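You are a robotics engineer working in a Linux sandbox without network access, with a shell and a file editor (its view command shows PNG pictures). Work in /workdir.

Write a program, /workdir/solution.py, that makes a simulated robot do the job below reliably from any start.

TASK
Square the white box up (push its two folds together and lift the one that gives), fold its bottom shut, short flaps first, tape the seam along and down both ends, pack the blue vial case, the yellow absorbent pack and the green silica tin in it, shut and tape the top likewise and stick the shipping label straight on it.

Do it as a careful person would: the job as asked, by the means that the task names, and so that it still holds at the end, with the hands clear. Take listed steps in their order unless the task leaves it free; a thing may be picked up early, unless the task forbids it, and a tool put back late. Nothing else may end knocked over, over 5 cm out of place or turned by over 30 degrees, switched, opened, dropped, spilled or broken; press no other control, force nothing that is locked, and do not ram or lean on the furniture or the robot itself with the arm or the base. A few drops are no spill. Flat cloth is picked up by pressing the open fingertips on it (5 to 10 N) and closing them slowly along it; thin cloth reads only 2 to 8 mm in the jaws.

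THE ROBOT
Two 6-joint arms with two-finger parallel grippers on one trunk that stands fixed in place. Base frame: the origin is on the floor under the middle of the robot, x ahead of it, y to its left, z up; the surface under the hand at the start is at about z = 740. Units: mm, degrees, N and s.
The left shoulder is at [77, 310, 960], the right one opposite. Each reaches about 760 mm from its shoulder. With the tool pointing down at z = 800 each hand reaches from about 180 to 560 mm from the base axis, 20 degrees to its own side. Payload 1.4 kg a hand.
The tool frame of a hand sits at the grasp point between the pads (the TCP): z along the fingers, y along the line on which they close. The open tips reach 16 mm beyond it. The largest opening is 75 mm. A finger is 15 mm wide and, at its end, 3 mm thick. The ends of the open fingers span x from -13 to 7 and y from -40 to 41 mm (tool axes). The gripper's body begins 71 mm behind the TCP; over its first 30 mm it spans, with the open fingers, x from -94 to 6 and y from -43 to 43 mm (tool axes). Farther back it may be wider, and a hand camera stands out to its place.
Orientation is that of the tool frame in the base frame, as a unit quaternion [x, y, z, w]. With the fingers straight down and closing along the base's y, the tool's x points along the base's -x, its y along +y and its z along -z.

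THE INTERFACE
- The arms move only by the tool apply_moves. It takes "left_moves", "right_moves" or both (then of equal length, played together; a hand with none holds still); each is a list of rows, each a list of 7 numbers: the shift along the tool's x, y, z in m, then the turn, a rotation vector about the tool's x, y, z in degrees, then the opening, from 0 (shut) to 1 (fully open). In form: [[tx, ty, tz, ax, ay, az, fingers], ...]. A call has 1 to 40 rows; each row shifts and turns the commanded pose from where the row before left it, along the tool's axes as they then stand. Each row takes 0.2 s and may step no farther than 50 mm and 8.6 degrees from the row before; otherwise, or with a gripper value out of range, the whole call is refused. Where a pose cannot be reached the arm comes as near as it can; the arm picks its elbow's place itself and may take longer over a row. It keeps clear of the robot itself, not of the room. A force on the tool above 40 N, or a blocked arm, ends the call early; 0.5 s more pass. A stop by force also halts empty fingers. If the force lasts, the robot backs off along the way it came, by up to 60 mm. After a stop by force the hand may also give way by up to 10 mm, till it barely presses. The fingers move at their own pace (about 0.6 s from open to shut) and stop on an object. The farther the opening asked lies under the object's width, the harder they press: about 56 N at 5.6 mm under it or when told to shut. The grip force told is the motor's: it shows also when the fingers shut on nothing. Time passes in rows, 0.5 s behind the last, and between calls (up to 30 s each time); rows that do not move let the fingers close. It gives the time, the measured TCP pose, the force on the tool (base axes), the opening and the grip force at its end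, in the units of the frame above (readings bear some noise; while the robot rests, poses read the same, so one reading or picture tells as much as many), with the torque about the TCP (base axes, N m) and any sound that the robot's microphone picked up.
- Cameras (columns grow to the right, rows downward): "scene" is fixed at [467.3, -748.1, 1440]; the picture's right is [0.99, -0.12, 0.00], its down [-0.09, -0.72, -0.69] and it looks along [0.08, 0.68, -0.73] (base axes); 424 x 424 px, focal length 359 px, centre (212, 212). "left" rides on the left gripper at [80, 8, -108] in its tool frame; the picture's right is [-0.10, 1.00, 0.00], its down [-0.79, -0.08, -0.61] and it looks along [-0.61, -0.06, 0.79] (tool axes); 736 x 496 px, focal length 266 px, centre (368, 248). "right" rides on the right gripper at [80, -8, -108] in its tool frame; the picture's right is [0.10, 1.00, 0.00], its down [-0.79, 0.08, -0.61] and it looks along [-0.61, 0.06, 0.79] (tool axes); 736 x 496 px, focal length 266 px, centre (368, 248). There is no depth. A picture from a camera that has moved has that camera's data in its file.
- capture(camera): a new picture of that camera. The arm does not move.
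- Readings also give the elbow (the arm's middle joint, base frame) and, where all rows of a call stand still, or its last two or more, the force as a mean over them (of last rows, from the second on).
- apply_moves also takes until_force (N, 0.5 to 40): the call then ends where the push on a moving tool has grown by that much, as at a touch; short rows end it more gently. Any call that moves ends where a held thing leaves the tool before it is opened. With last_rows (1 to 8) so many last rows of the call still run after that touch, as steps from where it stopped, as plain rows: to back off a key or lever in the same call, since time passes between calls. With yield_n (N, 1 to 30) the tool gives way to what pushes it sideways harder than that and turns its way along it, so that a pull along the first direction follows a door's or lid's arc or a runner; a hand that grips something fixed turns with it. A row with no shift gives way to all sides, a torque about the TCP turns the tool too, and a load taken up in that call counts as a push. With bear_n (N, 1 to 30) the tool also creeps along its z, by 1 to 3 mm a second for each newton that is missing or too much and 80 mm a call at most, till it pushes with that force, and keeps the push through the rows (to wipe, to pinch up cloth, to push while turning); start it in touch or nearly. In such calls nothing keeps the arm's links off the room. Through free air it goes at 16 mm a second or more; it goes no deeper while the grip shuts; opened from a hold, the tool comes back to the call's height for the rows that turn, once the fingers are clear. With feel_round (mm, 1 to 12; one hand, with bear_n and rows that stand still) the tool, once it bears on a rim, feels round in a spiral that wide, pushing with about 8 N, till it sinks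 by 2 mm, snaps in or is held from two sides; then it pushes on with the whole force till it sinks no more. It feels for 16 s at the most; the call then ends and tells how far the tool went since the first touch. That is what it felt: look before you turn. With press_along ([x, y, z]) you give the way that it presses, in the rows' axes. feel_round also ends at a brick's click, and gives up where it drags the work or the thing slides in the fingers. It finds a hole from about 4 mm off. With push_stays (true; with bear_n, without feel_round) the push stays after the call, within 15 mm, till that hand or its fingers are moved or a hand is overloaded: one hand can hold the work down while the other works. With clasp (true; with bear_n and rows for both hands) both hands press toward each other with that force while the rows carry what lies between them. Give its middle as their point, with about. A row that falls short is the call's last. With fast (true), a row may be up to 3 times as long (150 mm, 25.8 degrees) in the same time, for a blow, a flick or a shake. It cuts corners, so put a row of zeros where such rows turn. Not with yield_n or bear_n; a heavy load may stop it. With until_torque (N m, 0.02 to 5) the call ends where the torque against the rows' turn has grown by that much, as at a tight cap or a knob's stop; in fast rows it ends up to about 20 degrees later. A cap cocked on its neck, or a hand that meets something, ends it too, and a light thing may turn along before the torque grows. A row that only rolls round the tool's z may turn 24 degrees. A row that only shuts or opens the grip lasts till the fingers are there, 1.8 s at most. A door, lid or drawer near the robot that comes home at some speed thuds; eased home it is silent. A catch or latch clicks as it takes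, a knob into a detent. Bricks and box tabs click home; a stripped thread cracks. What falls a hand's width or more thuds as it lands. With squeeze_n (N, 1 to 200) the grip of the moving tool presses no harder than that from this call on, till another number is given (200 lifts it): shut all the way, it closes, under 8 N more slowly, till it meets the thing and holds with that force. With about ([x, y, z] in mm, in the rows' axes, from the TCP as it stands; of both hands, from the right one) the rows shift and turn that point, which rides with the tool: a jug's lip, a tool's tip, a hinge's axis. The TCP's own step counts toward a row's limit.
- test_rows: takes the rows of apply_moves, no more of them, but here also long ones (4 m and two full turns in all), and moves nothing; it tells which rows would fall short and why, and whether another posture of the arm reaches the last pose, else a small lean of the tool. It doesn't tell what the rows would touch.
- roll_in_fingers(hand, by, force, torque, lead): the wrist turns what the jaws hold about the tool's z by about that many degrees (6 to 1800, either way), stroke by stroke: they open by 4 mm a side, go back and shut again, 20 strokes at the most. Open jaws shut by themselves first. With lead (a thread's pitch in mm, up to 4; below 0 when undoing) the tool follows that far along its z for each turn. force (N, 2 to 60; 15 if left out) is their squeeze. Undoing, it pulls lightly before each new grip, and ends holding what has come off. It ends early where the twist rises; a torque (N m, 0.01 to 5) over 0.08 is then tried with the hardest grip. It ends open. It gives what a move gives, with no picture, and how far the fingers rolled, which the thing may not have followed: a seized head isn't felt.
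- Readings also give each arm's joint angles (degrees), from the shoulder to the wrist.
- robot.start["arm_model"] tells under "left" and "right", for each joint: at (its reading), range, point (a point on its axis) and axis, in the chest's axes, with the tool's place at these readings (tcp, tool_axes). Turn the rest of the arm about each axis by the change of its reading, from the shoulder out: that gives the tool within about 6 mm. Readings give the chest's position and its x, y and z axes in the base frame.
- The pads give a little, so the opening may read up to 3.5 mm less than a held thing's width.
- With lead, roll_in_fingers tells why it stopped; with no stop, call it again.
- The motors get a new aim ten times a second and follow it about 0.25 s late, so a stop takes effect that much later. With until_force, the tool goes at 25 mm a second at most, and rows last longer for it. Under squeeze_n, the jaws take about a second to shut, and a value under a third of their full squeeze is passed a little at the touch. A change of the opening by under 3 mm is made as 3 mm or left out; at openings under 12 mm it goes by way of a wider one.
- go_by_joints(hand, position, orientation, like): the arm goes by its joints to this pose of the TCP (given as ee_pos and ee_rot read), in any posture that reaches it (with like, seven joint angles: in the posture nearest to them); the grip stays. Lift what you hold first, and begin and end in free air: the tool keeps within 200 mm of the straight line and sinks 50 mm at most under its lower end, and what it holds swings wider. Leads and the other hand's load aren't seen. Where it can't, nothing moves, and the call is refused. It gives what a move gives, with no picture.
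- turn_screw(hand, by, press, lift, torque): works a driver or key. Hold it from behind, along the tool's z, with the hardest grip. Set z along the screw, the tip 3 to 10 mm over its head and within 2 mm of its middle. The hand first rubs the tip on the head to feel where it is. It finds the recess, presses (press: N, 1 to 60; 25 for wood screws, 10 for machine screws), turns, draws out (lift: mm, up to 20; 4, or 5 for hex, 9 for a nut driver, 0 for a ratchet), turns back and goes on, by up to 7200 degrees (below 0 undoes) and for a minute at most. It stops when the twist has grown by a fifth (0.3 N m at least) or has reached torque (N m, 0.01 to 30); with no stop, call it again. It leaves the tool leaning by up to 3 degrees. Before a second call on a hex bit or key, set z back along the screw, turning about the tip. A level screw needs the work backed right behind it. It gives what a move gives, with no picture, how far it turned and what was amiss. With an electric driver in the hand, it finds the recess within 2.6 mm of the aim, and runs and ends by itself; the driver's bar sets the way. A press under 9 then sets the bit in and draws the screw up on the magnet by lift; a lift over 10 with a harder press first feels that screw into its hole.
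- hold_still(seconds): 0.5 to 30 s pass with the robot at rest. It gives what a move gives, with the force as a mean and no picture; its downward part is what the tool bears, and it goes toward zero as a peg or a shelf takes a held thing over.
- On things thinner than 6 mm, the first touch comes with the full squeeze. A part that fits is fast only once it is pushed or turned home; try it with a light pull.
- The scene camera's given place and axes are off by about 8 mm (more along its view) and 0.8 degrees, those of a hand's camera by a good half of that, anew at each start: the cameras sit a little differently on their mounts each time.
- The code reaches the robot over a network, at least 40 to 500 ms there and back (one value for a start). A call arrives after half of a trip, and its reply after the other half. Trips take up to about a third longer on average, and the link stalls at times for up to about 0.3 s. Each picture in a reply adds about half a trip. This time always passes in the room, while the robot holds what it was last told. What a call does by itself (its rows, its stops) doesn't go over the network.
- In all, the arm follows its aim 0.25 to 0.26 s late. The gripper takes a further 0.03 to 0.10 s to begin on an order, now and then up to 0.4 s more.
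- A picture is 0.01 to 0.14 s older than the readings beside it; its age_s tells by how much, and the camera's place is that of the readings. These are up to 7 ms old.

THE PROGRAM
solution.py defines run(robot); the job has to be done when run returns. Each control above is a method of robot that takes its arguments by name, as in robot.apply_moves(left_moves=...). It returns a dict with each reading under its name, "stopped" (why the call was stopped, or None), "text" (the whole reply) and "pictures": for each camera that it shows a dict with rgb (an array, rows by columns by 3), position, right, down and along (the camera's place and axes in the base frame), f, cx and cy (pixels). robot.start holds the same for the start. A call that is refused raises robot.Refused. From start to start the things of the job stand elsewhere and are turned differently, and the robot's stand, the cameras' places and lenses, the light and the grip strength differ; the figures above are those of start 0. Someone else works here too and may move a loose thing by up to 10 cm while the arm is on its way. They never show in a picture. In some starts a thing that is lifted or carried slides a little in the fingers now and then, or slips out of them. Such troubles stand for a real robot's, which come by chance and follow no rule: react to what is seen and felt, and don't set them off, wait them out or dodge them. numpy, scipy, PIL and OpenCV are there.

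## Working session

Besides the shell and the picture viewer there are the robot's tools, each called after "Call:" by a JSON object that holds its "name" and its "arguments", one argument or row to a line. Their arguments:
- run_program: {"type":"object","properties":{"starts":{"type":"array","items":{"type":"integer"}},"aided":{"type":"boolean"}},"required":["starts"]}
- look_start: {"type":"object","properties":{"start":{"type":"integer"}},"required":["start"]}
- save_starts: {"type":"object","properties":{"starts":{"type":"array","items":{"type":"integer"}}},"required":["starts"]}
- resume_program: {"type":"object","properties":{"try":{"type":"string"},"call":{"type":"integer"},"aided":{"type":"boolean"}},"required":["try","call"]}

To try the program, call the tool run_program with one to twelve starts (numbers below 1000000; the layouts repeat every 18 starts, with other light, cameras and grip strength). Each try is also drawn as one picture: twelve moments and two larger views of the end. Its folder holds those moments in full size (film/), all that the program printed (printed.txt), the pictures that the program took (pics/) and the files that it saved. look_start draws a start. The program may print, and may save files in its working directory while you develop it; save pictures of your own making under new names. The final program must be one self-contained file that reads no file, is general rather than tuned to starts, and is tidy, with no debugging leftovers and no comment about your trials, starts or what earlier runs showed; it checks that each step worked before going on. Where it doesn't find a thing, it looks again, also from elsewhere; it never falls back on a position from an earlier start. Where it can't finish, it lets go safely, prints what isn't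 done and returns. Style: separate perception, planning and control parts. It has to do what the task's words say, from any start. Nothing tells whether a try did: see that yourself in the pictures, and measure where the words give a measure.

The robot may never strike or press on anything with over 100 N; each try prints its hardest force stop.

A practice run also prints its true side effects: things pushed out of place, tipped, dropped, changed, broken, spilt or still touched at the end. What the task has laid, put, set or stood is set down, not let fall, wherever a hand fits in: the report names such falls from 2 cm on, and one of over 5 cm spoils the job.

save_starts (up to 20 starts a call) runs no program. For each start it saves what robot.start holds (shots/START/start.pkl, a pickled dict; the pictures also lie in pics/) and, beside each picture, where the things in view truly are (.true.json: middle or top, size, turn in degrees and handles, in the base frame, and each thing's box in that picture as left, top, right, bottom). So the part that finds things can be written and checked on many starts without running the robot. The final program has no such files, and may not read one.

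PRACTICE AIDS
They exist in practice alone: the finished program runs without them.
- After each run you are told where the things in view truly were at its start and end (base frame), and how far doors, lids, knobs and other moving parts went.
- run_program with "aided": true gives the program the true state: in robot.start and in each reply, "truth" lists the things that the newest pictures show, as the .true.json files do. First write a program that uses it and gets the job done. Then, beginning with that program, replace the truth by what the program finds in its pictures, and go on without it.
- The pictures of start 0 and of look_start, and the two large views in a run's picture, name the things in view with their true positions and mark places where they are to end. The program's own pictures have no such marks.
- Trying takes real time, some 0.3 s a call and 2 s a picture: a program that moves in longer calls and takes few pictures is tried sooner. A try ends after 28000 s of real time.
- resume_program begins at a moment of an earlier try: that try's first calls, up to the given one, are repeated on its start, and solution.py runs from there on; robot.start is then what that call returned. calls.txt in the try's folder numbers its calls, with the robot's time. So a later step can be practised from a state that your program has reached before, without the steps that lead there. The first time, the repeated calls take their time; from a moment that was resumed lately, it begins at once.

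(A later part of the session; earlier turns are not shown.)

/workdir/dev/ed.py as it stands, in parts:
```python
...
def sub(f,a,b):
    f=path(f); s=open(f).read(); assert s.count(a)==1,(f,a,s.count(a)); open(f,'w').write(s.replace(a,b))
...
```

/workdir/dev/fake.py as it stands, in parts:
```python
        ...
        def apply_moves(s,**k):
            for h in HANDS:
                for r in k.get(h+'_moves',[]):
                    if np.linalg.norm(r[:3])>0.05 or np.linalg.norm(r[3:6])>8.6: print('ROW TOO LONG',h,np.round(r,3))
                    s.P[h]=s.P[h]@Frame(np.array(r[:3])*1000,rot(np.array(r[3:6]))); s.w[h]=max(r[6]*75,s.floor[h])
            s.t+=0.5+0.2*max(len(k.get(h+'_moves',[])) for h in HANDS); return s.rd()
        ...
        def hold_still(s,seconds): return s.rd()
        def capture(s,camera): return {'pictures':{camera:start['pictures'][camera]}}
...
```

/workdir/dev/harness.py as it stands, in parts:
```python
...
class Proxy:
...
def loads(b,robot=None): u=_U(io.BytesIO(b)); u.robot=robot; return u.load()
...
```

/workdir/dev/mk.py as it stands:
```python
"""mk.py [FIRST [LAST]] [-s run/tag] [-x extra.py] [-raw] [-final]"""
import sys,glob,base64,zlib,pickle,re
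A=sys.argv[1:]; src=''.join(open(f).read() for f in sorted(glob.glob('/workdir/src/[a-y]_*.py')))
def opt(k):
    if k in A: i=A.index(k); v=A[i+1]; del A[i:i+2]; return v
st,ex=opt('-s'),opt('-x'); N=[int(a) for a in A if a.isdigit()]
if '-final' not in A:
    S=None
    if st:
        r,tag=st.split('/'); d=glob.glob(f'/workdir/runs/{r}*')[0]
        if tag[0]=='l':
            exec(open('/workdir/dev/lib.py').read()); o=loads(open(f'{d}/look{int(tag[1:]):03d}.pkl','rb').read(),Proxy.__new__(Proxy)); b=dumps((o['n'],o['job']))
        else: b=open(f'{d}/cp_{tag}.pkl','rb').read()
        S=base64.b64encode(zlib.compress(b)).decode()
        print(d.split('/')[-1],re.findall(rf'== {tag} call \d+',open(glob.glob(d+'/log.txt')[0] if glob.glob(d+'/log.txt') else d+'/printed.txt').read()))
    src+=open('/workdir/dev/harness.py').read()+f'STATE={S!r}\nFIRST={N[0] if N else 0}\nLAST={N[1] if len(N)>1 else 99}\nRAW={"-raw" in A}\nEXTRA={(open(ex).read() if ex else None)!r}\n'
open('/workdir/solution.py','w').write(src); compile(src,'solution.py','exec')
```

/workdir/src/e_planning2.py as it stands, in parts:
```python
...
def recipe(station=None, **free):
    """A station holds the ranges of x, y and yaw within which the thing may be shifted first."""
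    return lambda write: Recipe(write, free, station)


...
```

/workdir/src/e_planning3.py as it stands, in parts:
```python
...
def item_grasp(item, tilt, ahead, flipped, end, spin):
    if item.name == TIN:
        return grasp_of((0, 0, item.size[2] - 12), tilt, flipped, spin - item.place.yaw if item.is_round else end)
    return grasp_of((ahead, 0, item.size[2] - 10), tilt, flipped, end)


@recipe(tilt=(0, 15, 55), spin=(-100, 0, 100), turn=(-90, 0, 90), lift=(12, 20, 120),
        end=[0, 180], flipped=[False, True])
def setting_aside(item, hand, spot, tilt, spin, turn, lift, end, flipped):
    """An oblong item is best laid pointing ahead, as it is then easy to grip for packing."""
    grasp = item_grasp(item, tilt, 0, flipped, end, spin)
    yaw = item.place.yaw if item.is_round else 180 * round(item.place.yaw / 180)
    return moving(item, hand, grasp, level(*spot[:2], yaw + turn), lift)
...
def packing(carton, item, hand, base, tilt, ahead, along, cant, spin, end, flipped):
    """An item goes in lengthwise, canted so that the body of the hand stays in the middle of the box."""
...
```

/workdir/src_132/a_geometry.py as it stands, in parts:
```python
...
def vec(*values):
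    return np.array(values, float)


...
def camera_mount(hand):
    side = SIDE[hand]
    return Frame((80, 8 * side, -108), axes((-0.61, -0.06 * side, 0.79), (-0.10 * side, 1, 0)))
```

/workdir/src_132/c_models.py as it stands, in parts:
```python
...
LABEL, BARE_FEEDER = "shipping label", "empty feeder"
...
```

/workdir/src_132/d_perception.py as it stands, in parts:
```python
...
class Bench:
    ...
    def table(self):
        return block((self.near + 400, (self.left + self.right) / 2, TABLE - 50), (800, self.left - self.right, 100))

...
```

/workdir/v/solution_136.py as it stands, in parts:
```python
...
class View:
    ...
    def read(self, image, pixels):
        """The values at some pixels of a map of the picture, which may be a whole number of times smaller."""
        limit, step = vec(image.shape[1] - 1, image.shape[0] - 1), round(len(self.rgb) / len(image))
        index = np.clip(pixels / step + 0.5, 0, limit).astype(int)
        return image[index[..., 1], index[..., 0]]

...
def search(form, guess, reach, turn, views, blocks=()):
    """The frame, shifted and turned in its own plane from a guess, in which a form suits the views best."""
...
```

View /workdir/v/a.png

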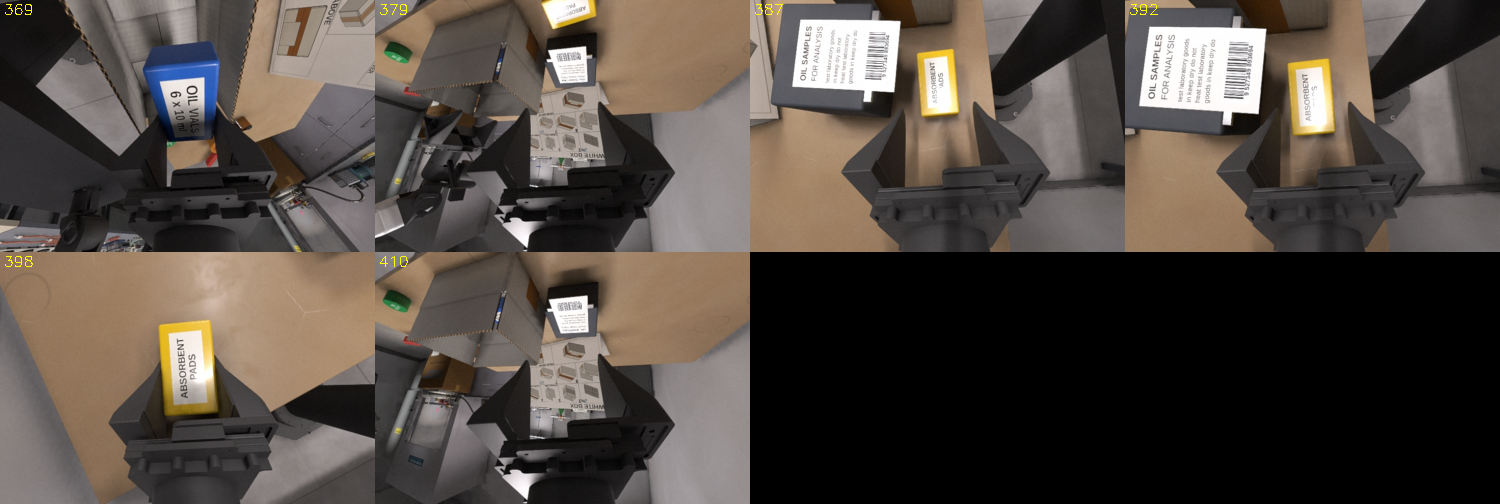

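```bash
cd /workdir && cat > solution.py <<'E'
def run(robot):
    def show(tag, r):
        print(tag, {k[5:]: r[k] for k in r if k.startswith('left_')}, r.get('stopped'), r.get('heard'))
    show('start', robot.start)
    show('still', robot.hold_still(seconds=0.6))
    for cam in ('left', 'scene', 'right'):
        r = robot.capture(camera=cam)
        t = r.get('truth') or []
        t = t['things'] if isinstance(t, dict) else t
        print(cam, [(x['name'], x['centre'], x.get('yaw')) for x in t if 'pack' in x['name'] or 'feeder' in x['name']])
    for g in (0.75, 0.85, 1.0):
        show(g, robot.apply_moves(left_moves=[[0, 0, 0, 0, 0, 0, g]] * 2))
    robot.capture(camera='left')
E
```

```text
(no output)
```

Call:
{"name": "resume_program", "arguments": {
  "try": "136_start104",
  "call": 371,
  "aided": true
}}

```text
start 104: the program ran to its end; ended at 952 s after 8 calls; force stops 0; side effects: none; picture: runs/137_start104/film.png
truly, at the start (base frame, mm): white box middle [455.0, -44.0, 742.0], turned -83.0 degrees; blue vial case middle [514.0, 340.0, 759.0], turned 24.0 degrees; white box inside top [410.0, -49.0, 818.0], turned -83.0 degrees; yellow absorbent pack middle [352.0, 200.0, 755.0], turned -90.0 degrees; green silica tin middle [313.0, -320.0, 758.0], turned -84.0 degrees; shipping label middle [446.0, 176.0, 815.0], turned -99.0 degrees; label feeder middle [472.0, 172.0, 777.0], turned -99.0 degrees; white box left bottom flap middle [366.0, -19.0, 748.0], turned to 0.0 degrees (shut 90.0, open 0.0); white box front bottom flap middle [366.0, -55.0, 742.0], turned to 0.0 degrees (shut 90.0, open 0.0); white box left wall middle [451.0, -9.0, 748.0], turned to 2.0 degrees (shut 90.0, open 0.0); white box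 back bottom flap middle [384.0, -203.0, 751.0], turned to 0.0 degrees (shut 90.0, open 0.0); white box right bottom flap middle [392.0, -238.0, 744.0], turned to -0.0 degrees (shut 90.0, open 0.0); white box left top flap middle [535.0, 0.0, 748.0], turned to 0.0 degrees (shut 90.0, open 0.0); white box back wall middle [472.0, -193.0, 751.0], turned to 178.0 degrees (shut 90.0, open 0.0); white box front top flap middle [543.0, -34.0, 742.0], turned to 0.0 degrees (shut 90.0, open 0.0); white box right wall middle [476.0, -228.0, 744.0], turned to 2.0 degrees (shut 90.0, open 0.0)
truly, at the end (base frame, mm): white box middle [467.0, -26.0, 792.0], turned -95.0 degrees; blue vial case middle [423.0, -20.0, 766.0], turned -93.0 degrees; yellow absorbent pack middle [358.0, 447.0, 755.0], turned -24.0 degrees; green silica tin middle [313.0, -320.0, 758.0], turned -84.0 degrees; white box right top flap middle [382.0, -132.0, 877.0], turned to 0.2 degrees (shut 90.0, open 0.0); white box right wall middle [381.0, -132.0, 792.0], turned to 89.2 degrees (shut 90.0, open 0.0); white box back top flap middle [314.0, -16.0, 881.0], turned to 0.4 degrees (shut 90.0, open 0.0); white box front top flap middle [465.0, -26.0, 881.0], turned to 2.4 degrees (shut 90.0, open 0.0); white box back wall middle [314.0, -16.0, 792.0], turned to 90.8 degrees (shut 90.0, open 0.0); label feeder middle [472.0, 172.0, 777.0], turned -99.0 degrees; white box back bottom flap middle [352.0, -19.0, 742.0], turned to 90.2 degrees (shut 90.0, open 0.0); white box front bottom flap middle [429.0, -23.0, 742.0], turned to 90.2 degrees (shut 90.0, open 0.0); white box left top flap middle [399.0, 91.0, 877.0], turned to 0.3 degrees (shut 90.0, open 0.0); white box left wall middle [399.0, 91.0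, 792.0], turned to 89.2 degrees (shut 90.0, open 0.0); red tape gun middle [499.0, -468.0, 769.0], turned 61.0 degrees; white box left bottom flap middle [397.0, 53.0, 746.0], turned to 89.8 degrees (shut 90.0, open 0.0)
truly, parts that move: white box left bottom flap turns from 90 (shut) to 0 (open) degrees: 0 at the start, -0.3 to 151.1 on the way, 89.8 at the end; white box front bottom flap turns from 90 (shut) to 0 (open) degrees: 0 at the start, -1.5 to 90.3 on the way, 90.2 at the end; white box left wall turns from 90 (shut) to 0 (open) degrees: 2 at the start, 2 to 103.8 on the way, 89.2 at the end; white box back bottom flap turns from 90 (shut) to 0 (open) degrees: 0 at the start, -1.5 to 90.3 on the way, 90.2 at the end; white box right bottom flap turns from 90 (shut) to 0 (open) degrees: -0 at the start, -0.7 to 134.5 on the way, 89.8 at the end; white box left top flap turns from 90 (shut) to 0 (open) degrees: 0 at the start, -0.3 to 0.8 on the way, 0.3 at the end; white box back wall turns from 90 (shut) to 0 (open) degrees: 178 at the start, 76.2 to 178 on the way, 90.8 at the end; white box front top flap turns from 90 (shut) to 0 (open) degrees: 0 at the start, -4.1 to 9.9 on the way, 2.4 at the end
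start {'ee_pos': [356.3, 449.0, 765.1], 'ee_rot': [0.91, -0.201, 0.354, 0.08], 'force': [-5.7, -4.7, 18.0], 'ft_torque': [1.44, 1.55, 0.86], 'grip_width': 51.6, 'gripper_force': 10.4, 'joint angles': [-51.9, 36.8, 0.0, 139.8, -8.3, 48.7, 107.6], 'elbow': [169.9, 439.9, 1171.0]} None None
still {'ee_pos': [356.3, 448.9, 765.1], 'ee_rot': [0.91, -0.201, 0.354, 0.08], 'force': [-5.9, -4.6, 17.7], 'mean force': [-5.67, -4.44, 18.39], 'ft_torque': [1.45, 1.64, 0.88], 'grip_width': 51.6, 'gripper_force': 11.1, 'joint angles': [-51.9, 36.8, 0.0, 139.8, -8.4, 48.7, 107.6], 'elbow': [169.9, 439.9, 1171.0]} None None
left [('yellow absorbent pack', [359.0, 447.0, 757.0], -25.0), ('label feeder', [472.0, 172.0, 777.0], -99.0)]
scene [('yellow absorbent pack', [359.0, 447.0, 757.0], -25.0), ('label feeder', [472.0, 172.0, 777.0], -99.0)]
right [('yellow absorbent pack', [359.0, 447.0, 757.0], -25.0), ('label feeder', [472.0, 172.0, 777.0], -99.0)]
0.75 {'ee_pos': [356.4, 449.1, 766.7], 'ee_rot': [0.909, -0.201, 0.355, 0.079], 'force': [-0.2, 0.0, 0.8], 'mean force': [-0.82, -0.28, 1.3], 'ft_torque': [0.19, 0.15, 0.15], 'grip_width': 56.8, 'gripper_force': 0.0, 'joint angles': [-51.9, 36.5, 0.0, 139.9, -8.2, 48.6, 107.6], 'elbow': [169.2, 438.8, 1172.0]} None None
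0.85 {'ee_pos': [356.3, 449.0, 766.7], 'ee_rot': [0.91, -0.201, 0.355, 0.08], 'force': [-0.4, 0.4, 1.9], 'mean force': [-0.93, -0.15, 1.72], 'ft_torque': [0.23, 0.2, 0.14], 'grip_width': 63.6, 'gripper_force': 0.0, 'joint angles': [-51.9, 36.5, 0.0, 139.9, -8.1, 48.6, 107.6], 'elbow': [169.2, 438.8, 1172.0]} None None
1.0 {'ee_pos': [356.2, 448.9, 766.8], 'ee_rot': [0.909, -0.201, 0.356, 0.081], 'force': [-0.6, -0.2, 1.0], 'mean force': [-0.6, -0.16, 1.68], 'ft_torque': [0.28, 0.29, 0.18], 'grip_width': 74.4, 'gripper_force': 0.2, 'joint angles': [-51.9, 36.5, 0.0, 139.9, -8.1, 48.5, 107.6], 'elbow': [169.2, 438.8, 1172.0]} None None
```

View /workdir/runs/137_start104/film.png

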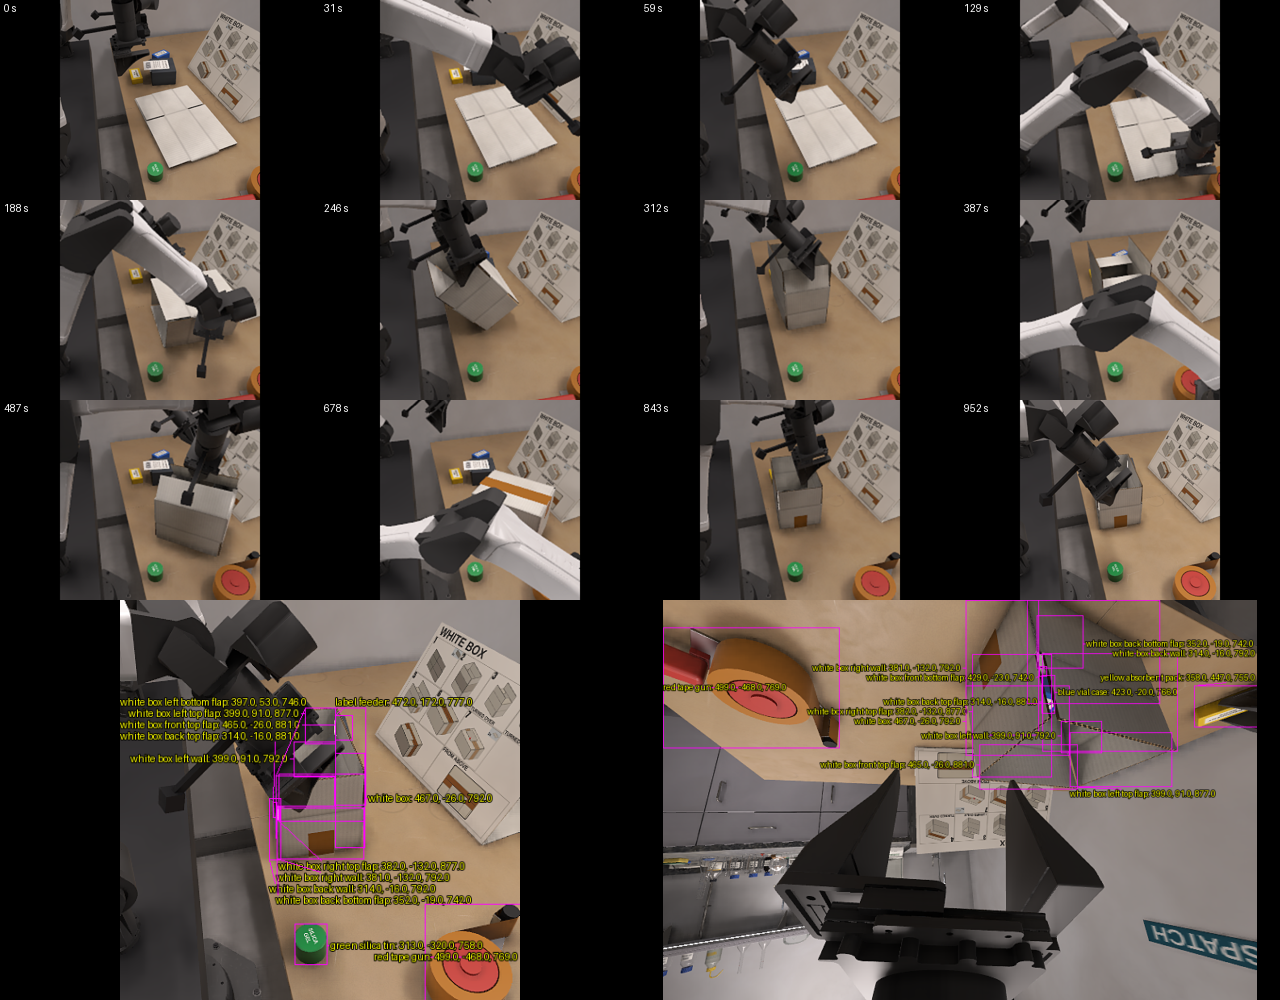

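```bash
cd /workdir && cp v/solution_136.py solution.py; export OMP_NUM_THREADS=1; grep -h "put_down\|pick_up" runs/13[0-4]_start*/moves.txt | grep "| l at" | python -c "
import sys,re
rows=[]
for l in sys.stdin:
    m=re.search(r'F \[ ?(-?\d+) +(-?\d+) +(-?\d+)\]',l)
    if m and abs(int(m[3]))>11: print(l.strip()[:170])
" | head -30; python - <<'E'
exec(open('/workdir/dev/lib.py').read())
for r in ['132_start84','130_start68','134_start89']:
    b=loads(open(f'/workdir/runs/{r}/cp_1.pkl','rb').read())[1].bench; print(r,b.near,b.right,b.left)
E
```

```text
132_start84 255 -670 580
130_start68 270 -615 635
134_start89 260 -630 625
```

```bash
cd /workdir && export OMP_NUM_THREADS=1; grep -H "put_down\|pick_up" runs/12[2-9]_start*/moves.txt runs/13[0-4]_start*/moves.txt | python -c "
import sys,re
rows=[]
for l in sys.stdin:
    m=re.search(r'F \[ ?(-?\d+) +(-?\d+) +(-?\d+)\]',l)
    if m and int(m[3])>9: print(l.strip()[5:170])
" | head -30; python - <<'E'
exec(open('/workdir/dev/lib.py').read())
import collections
out=[]
for f in sorted(glob.glob('/workdir/runs/13[0-4]_start*/look*.pkl')):
    try: o=loads(open(f,'rb').read(),Proxy.__new__(Proxy))
    except Exception as e: continue
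    for h,ld in o['load'].items():
        if ld and ld.thing.name!=LABEL:
            g=ld.grasp; heel=min((g@vec(-94,y,-68))[2] for y in (-60,60)); cam=(g@camera_mount(h).p)[2]-17
            out.append((round(min(heel,cam),0),round(heel),ld.thing.name[-4:],f.split('/')[3]))
print(sorted(set(out))[:25], len(set(out)))
E
```

```text
122_start46/moves.txt:508 put_down 12r | r at [506 -502 747] off [7. 8.9 24.3] 5d ask [0 0 0] push [4 4 -15] F [-6 -4 18] w 21.8
122_start48/moves.txt:505 pick_up 6r | r at [532 -542 746] off [-0.7 -4.6 10.1] 1d ask [0 0 0] push [0 -2 -9] F [0 -1 12] w 53.0
122_start48/moves.txt:506 pick_up 2r | r at [532 -542 746] off [0.1 -4.9 8.8] 1d ask [0 0 0] push [1 -1 -7] F [-6 1 10] w 21.8
122_start48/moves.txt:511 put_down 6r | r at [509 -527 746] off [-1.1 -2.1 9.2] 0d ask [0 0 0] push [0 0 -5] F [6 -1 10] w 21.8
122_start48/moves.txt:512 put_down 2r | r at [509 -527 746] off [1.2 -2.9 7.9] 1d ask [0 0 0] push [0 -2 -7] F [0 0 11] w 52.6
122_start49/moves.txt:688 put_down 8r | r at [534 -305 747] off [2. 5.9 23.7] 1d ask [0 0 0] push [11 2 -32] F [-12 -3 38] w 21.6
127_start61/moves.txt:156 put_down 5r | r at [500 -516 747] off [0.3 9.5 23.8] 4d ask [0 0 0] push [4 0 -24] F [-4 -2 29] w 21.6
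127_start66/moves.txt:336 pick_up 6r | l at [343 266 746] off [-1.4 -1.9 -1.9] 1d ask [0 0 0] push [-1 0 8] F [-3 0 10] w 74.8
127_start66/moves.txt:520 put_down 8r | r at [422 -520 747] off [6.2 -4.6 14.6] 2d ask [0 0 0] push [7 -1 -21] F [-7 4 29] w 21.8
127_start67/moves.txt:384 pick_up 6r | l at [368 334 746] off [-2.4 1.9 -2.2] 0d ask [0 0 0] push [0 0 6] F [0 2 12] w 74.8
127_start67/moves.txt:385 pick_up 2r | l at [368 334 746] off [-5.7 2. -2.6] 1d ask [0 0 0] push [0 0 7] F [-2 0 11] w 51.8
130_start74/moves.txt:563 pick_up 6r | r at [527 -506 747] off [-2.8 -3.6 -2.6] 0d ask [0 0 0] push [0 0 2] F [3 -4 10] w 52.8
130_start74/moves.txt:570 put_down 2r | r at [461 -514 747] off [-4.8 9.3 -1.8] 3d ask [0 0 0] push [1 -3 0] F [-3 4 14] w 52.3
132_start85/moves.txt:643 put_down 8r | r at [534 -303 747] off [9. 3.9 20.8] 2d ask [0 0 0] push [8 2 -24] F [-6 -1 30] w 21.8
134_start89/moves.txt:315 put_down 4r | l at [494 365 746] off [2.6 -0.5 6.3] 1d ask [0 0 0] push [1 0 -9] F [-1 -1 10] w 51.8
[(np.float64(16.0), 135, 'pack', '130_start74'), (np.float64(23.0), 143, 'case', '132_start78'), (np.float64(48.0), 130, ' gun', '130_start72'), (np.float64(51.0), 129, ' gun', '131_start72'), (np.float64(56.0), 128, ' gun', '130_start75'), (np.float64(59.0), 127, ' gun', '130_start75'), (np.float64(60.0), 135, 'case', '130_start69'), (np.float64(62.0), 62, ' gun', '130_start68'), (np.float64(62.0), 62, ' gun', '130_start69'), (np.float64(62.0), 62, ' gun', '130_start70'), (np.float64(62.0), 62, ' gun', '130_start71'), (np.float64(62.0), 62, ' gun', '130_start72'), (np.float64(62.0), 62, ' gun', '130_start73'), (np.float64(62.0), 62, ' gun', '130_start74'), (np.float64(62.0), 62, ' gun', '130_start75'), (np.float64(62.0), 62, ' gun', '130_start76'), (np.float64(62.0), 62, ' gun',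 '130_start77'), (np.float64(62.0), 62, ' gun', '132_start78'), (np.float64(62.0), 62, ' gun', '132_start79'), (np.float64(62.0), 62, ' gun', '132_start80'), (np.float64(62.0), 62, ' gun', '132_start81'), (np.float64(62.0), 62, ' gun', '132_start82'), (np.float64(62.0), 62, ' gun', '132_start83'), (np.float64(62.0), 62, ' gun', '132_start84'), (np.float64(62.0), 62, ' gun', '132_start85')] 122
```

```bash
cd /workdir && export OMP_NUM_THREADS=1 && cp -r src src_136 && cat > dev/t.py <<'E'
from ed import *
sub('e_planning3.py','''@recipe(tilt=(0, 15, 55), spin=(-100, 0, 100), turn=(-90, 0, 90), lift=(12, 20, 120),
        end=[0, 180], flipped=[False, True])
def setting_aside(item, hand, spot, tilt, spin, turn, lift, end, flipped):
    """An oblong item is best laid pointing ahead, as it is then easy to grip for packing."""
    grasp = item_grasp(item, tilt, 0, flipped, end, spin)
''','''@recipe(tilt=(0, 16, 49), spin=(-100, 0, 100), turn=(-90, 0, 90), lift=(12, 20, 120),
        end=[0, 180], flipped=[False, True])
def setting_aside(item, hand, spot, tilt, spin, turn, lift, end, flipped):
    """An oblong item is best laid pointing ahead, as it is then easy to grip for packing.

    The hand tilts less toward the heels of its fingers, which would otherwise graze the table.
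    """
    grasp = item_grasp(item, tilt if flipped else 0.75 * tilt, 0, flipped, end, spin)
''')
E
PYTHONPATH=dev python dev/t.py && python dev/lint.py && cp /tmp/dryA.txt /tmp/dryA0.txt && cp /tmp/dryB.txt /tmp/dryB0.txt && (python dev/dry.py r130_start68 r130_start69 r130_start70 r130_start71 r130_start72 r130_start73 r130_start74 r130_start75 r130_start76 > /tmp/dryA.txt 2>&1 & python dev/dry.py r130_start77 r132_start78 r132_start79 r132_start80 r132_start81 r132_start82 r132_start83 r132_start84 r132_start85 > /tmp/dryB.txt 2>&1; wait); grep -E "DONE|BROKE|FAIL" /tmp/dryA.txt /tmp/dryB.txt; for f in "/tmp/dryA0.txt /tmp/dryB0.txt" "/tmp/dryA.txt /tmp/dryB.txt"; do cat $f | grep -E "setting_aside|drawing_in" | awk '{print $1, $2}' | sort | tr '\n' ';'; echo; done
```

```text
unused []
dups []
2973 lines
Still running in the background as job /tmp/bash_jobs.1000/93a3cf5dd673 (pid 11002).
```

```bash
cat /tmp/bash_jobs.1000/93a3cf5dd673/stdout
```

```text
unused []
dups []
2973 lines
/tmp/dryA.txt: FAIL packing (393,-53,125) marg1@ready0=7 body1@ready0=8 feeder/0@ready0=10
/tmp/dryA.txt:DONE r130_start68 370 911 105
/tmp/dryA.txt: FAIL packing (383,93,83) marg1@lift5=6 body1@lower8=13
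/tmp/dryA.txt:DONE r130_start69 371 910 81
/tmp/dryA.txt:DONE r130_start70 377 926 55
/tmp/dryA.txt:DONE r130_start71 373 911 90
/tmp/dryA.txt: FAIL packing (450,49,109) marg1@above6=7 body1@lower8=9 fing1@take2=7
/tmp/dryA.txt:DONE r130_start72 374 914 67
/tmp/dryA.txt:DONE r130_start73 364 907 62
/tmp/dryA.txt: FAIL packing (432,30,124) body1@leave10=4 feeder/0@take2=8
/tmp/dryA.txt:DONE r130_start74 379 932 79
/tmp/dryA.txt:DONE r130_start75 377 916 63
/tmp/dryA.txt: FAIL packing (360,9,90) marg1@above6=11 body1@ready0=12 edge@ready0=8 feeder/0@take2=6
/tmp/dryA.txt:DONE r130_start76 382 940 94
/tmp/dryB.txt:DONE r130_start77 366 909 65
/tmp/dryB.txt: FAIL setting_aside (597,172,14) feeder/0@take2=9
/tmp/dryB.txt:DONE r132_start78 378 917 76
/tmp/dryB.txt:DONE r132_start79 378 926 78
/tmp/dryB.txt:DONE r132_start80 360 892 60
/tmp/dryB.txt:DONE r132_start81 376 918 64
/tmp/dryB.txt:DONE r132_start82 371 908 53
/tmp/dryB.txt:DONE r132_start83 377 921 90
/tmp/dryB.txt:DONE r132_start84 361 892 61
/tmp/dryB.txt:DONE r132_start85 366 910 77
setting_aside w0.0;setting_aside w0.0;setting_aside w0.0;setting_aside w0.0;setting_aside w0.0;setting_aside w0.0;setting_aside w0.0;setting_aside w0.0;setting_aside w0.0;setting_aside w0.1;setting_aside w0.1;setting_aside w0.9;setting_aside w0.9;setting_aside w1.1;setting_aside w1.4;setting_aside w2.4;setting_aside w6.1;setting_aside w7.2;setting_aside w7.2;
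FAIL setting_aside;drawing_in w0.0;setting_aside w0.0;setting_aside w0.0;setting_aside w0.0;setting_aside w0.0;setting_aside w0.0;setting_aside w0.0;setting_aside w0.0;setting_aside w0.0;setting_aside w0.0;setting_aside w0.0;setting_aside w0.0;setting_aside w0.2;setting_aside w1.0;setting_aside w1.2;setting_aside w1.4;setting_aside w1.5;setting_aside w1.8;setting_aside w4.0;setting_aside w6.3;setting_aside w7.3;
```

```bash
cd /workdir && python dev/mk.py -final && cp solution.py v/solution_138.py && grep -c "" solution.py && grep -n -E "truth|pickle|harness" solution.py
```

```text
2972
```

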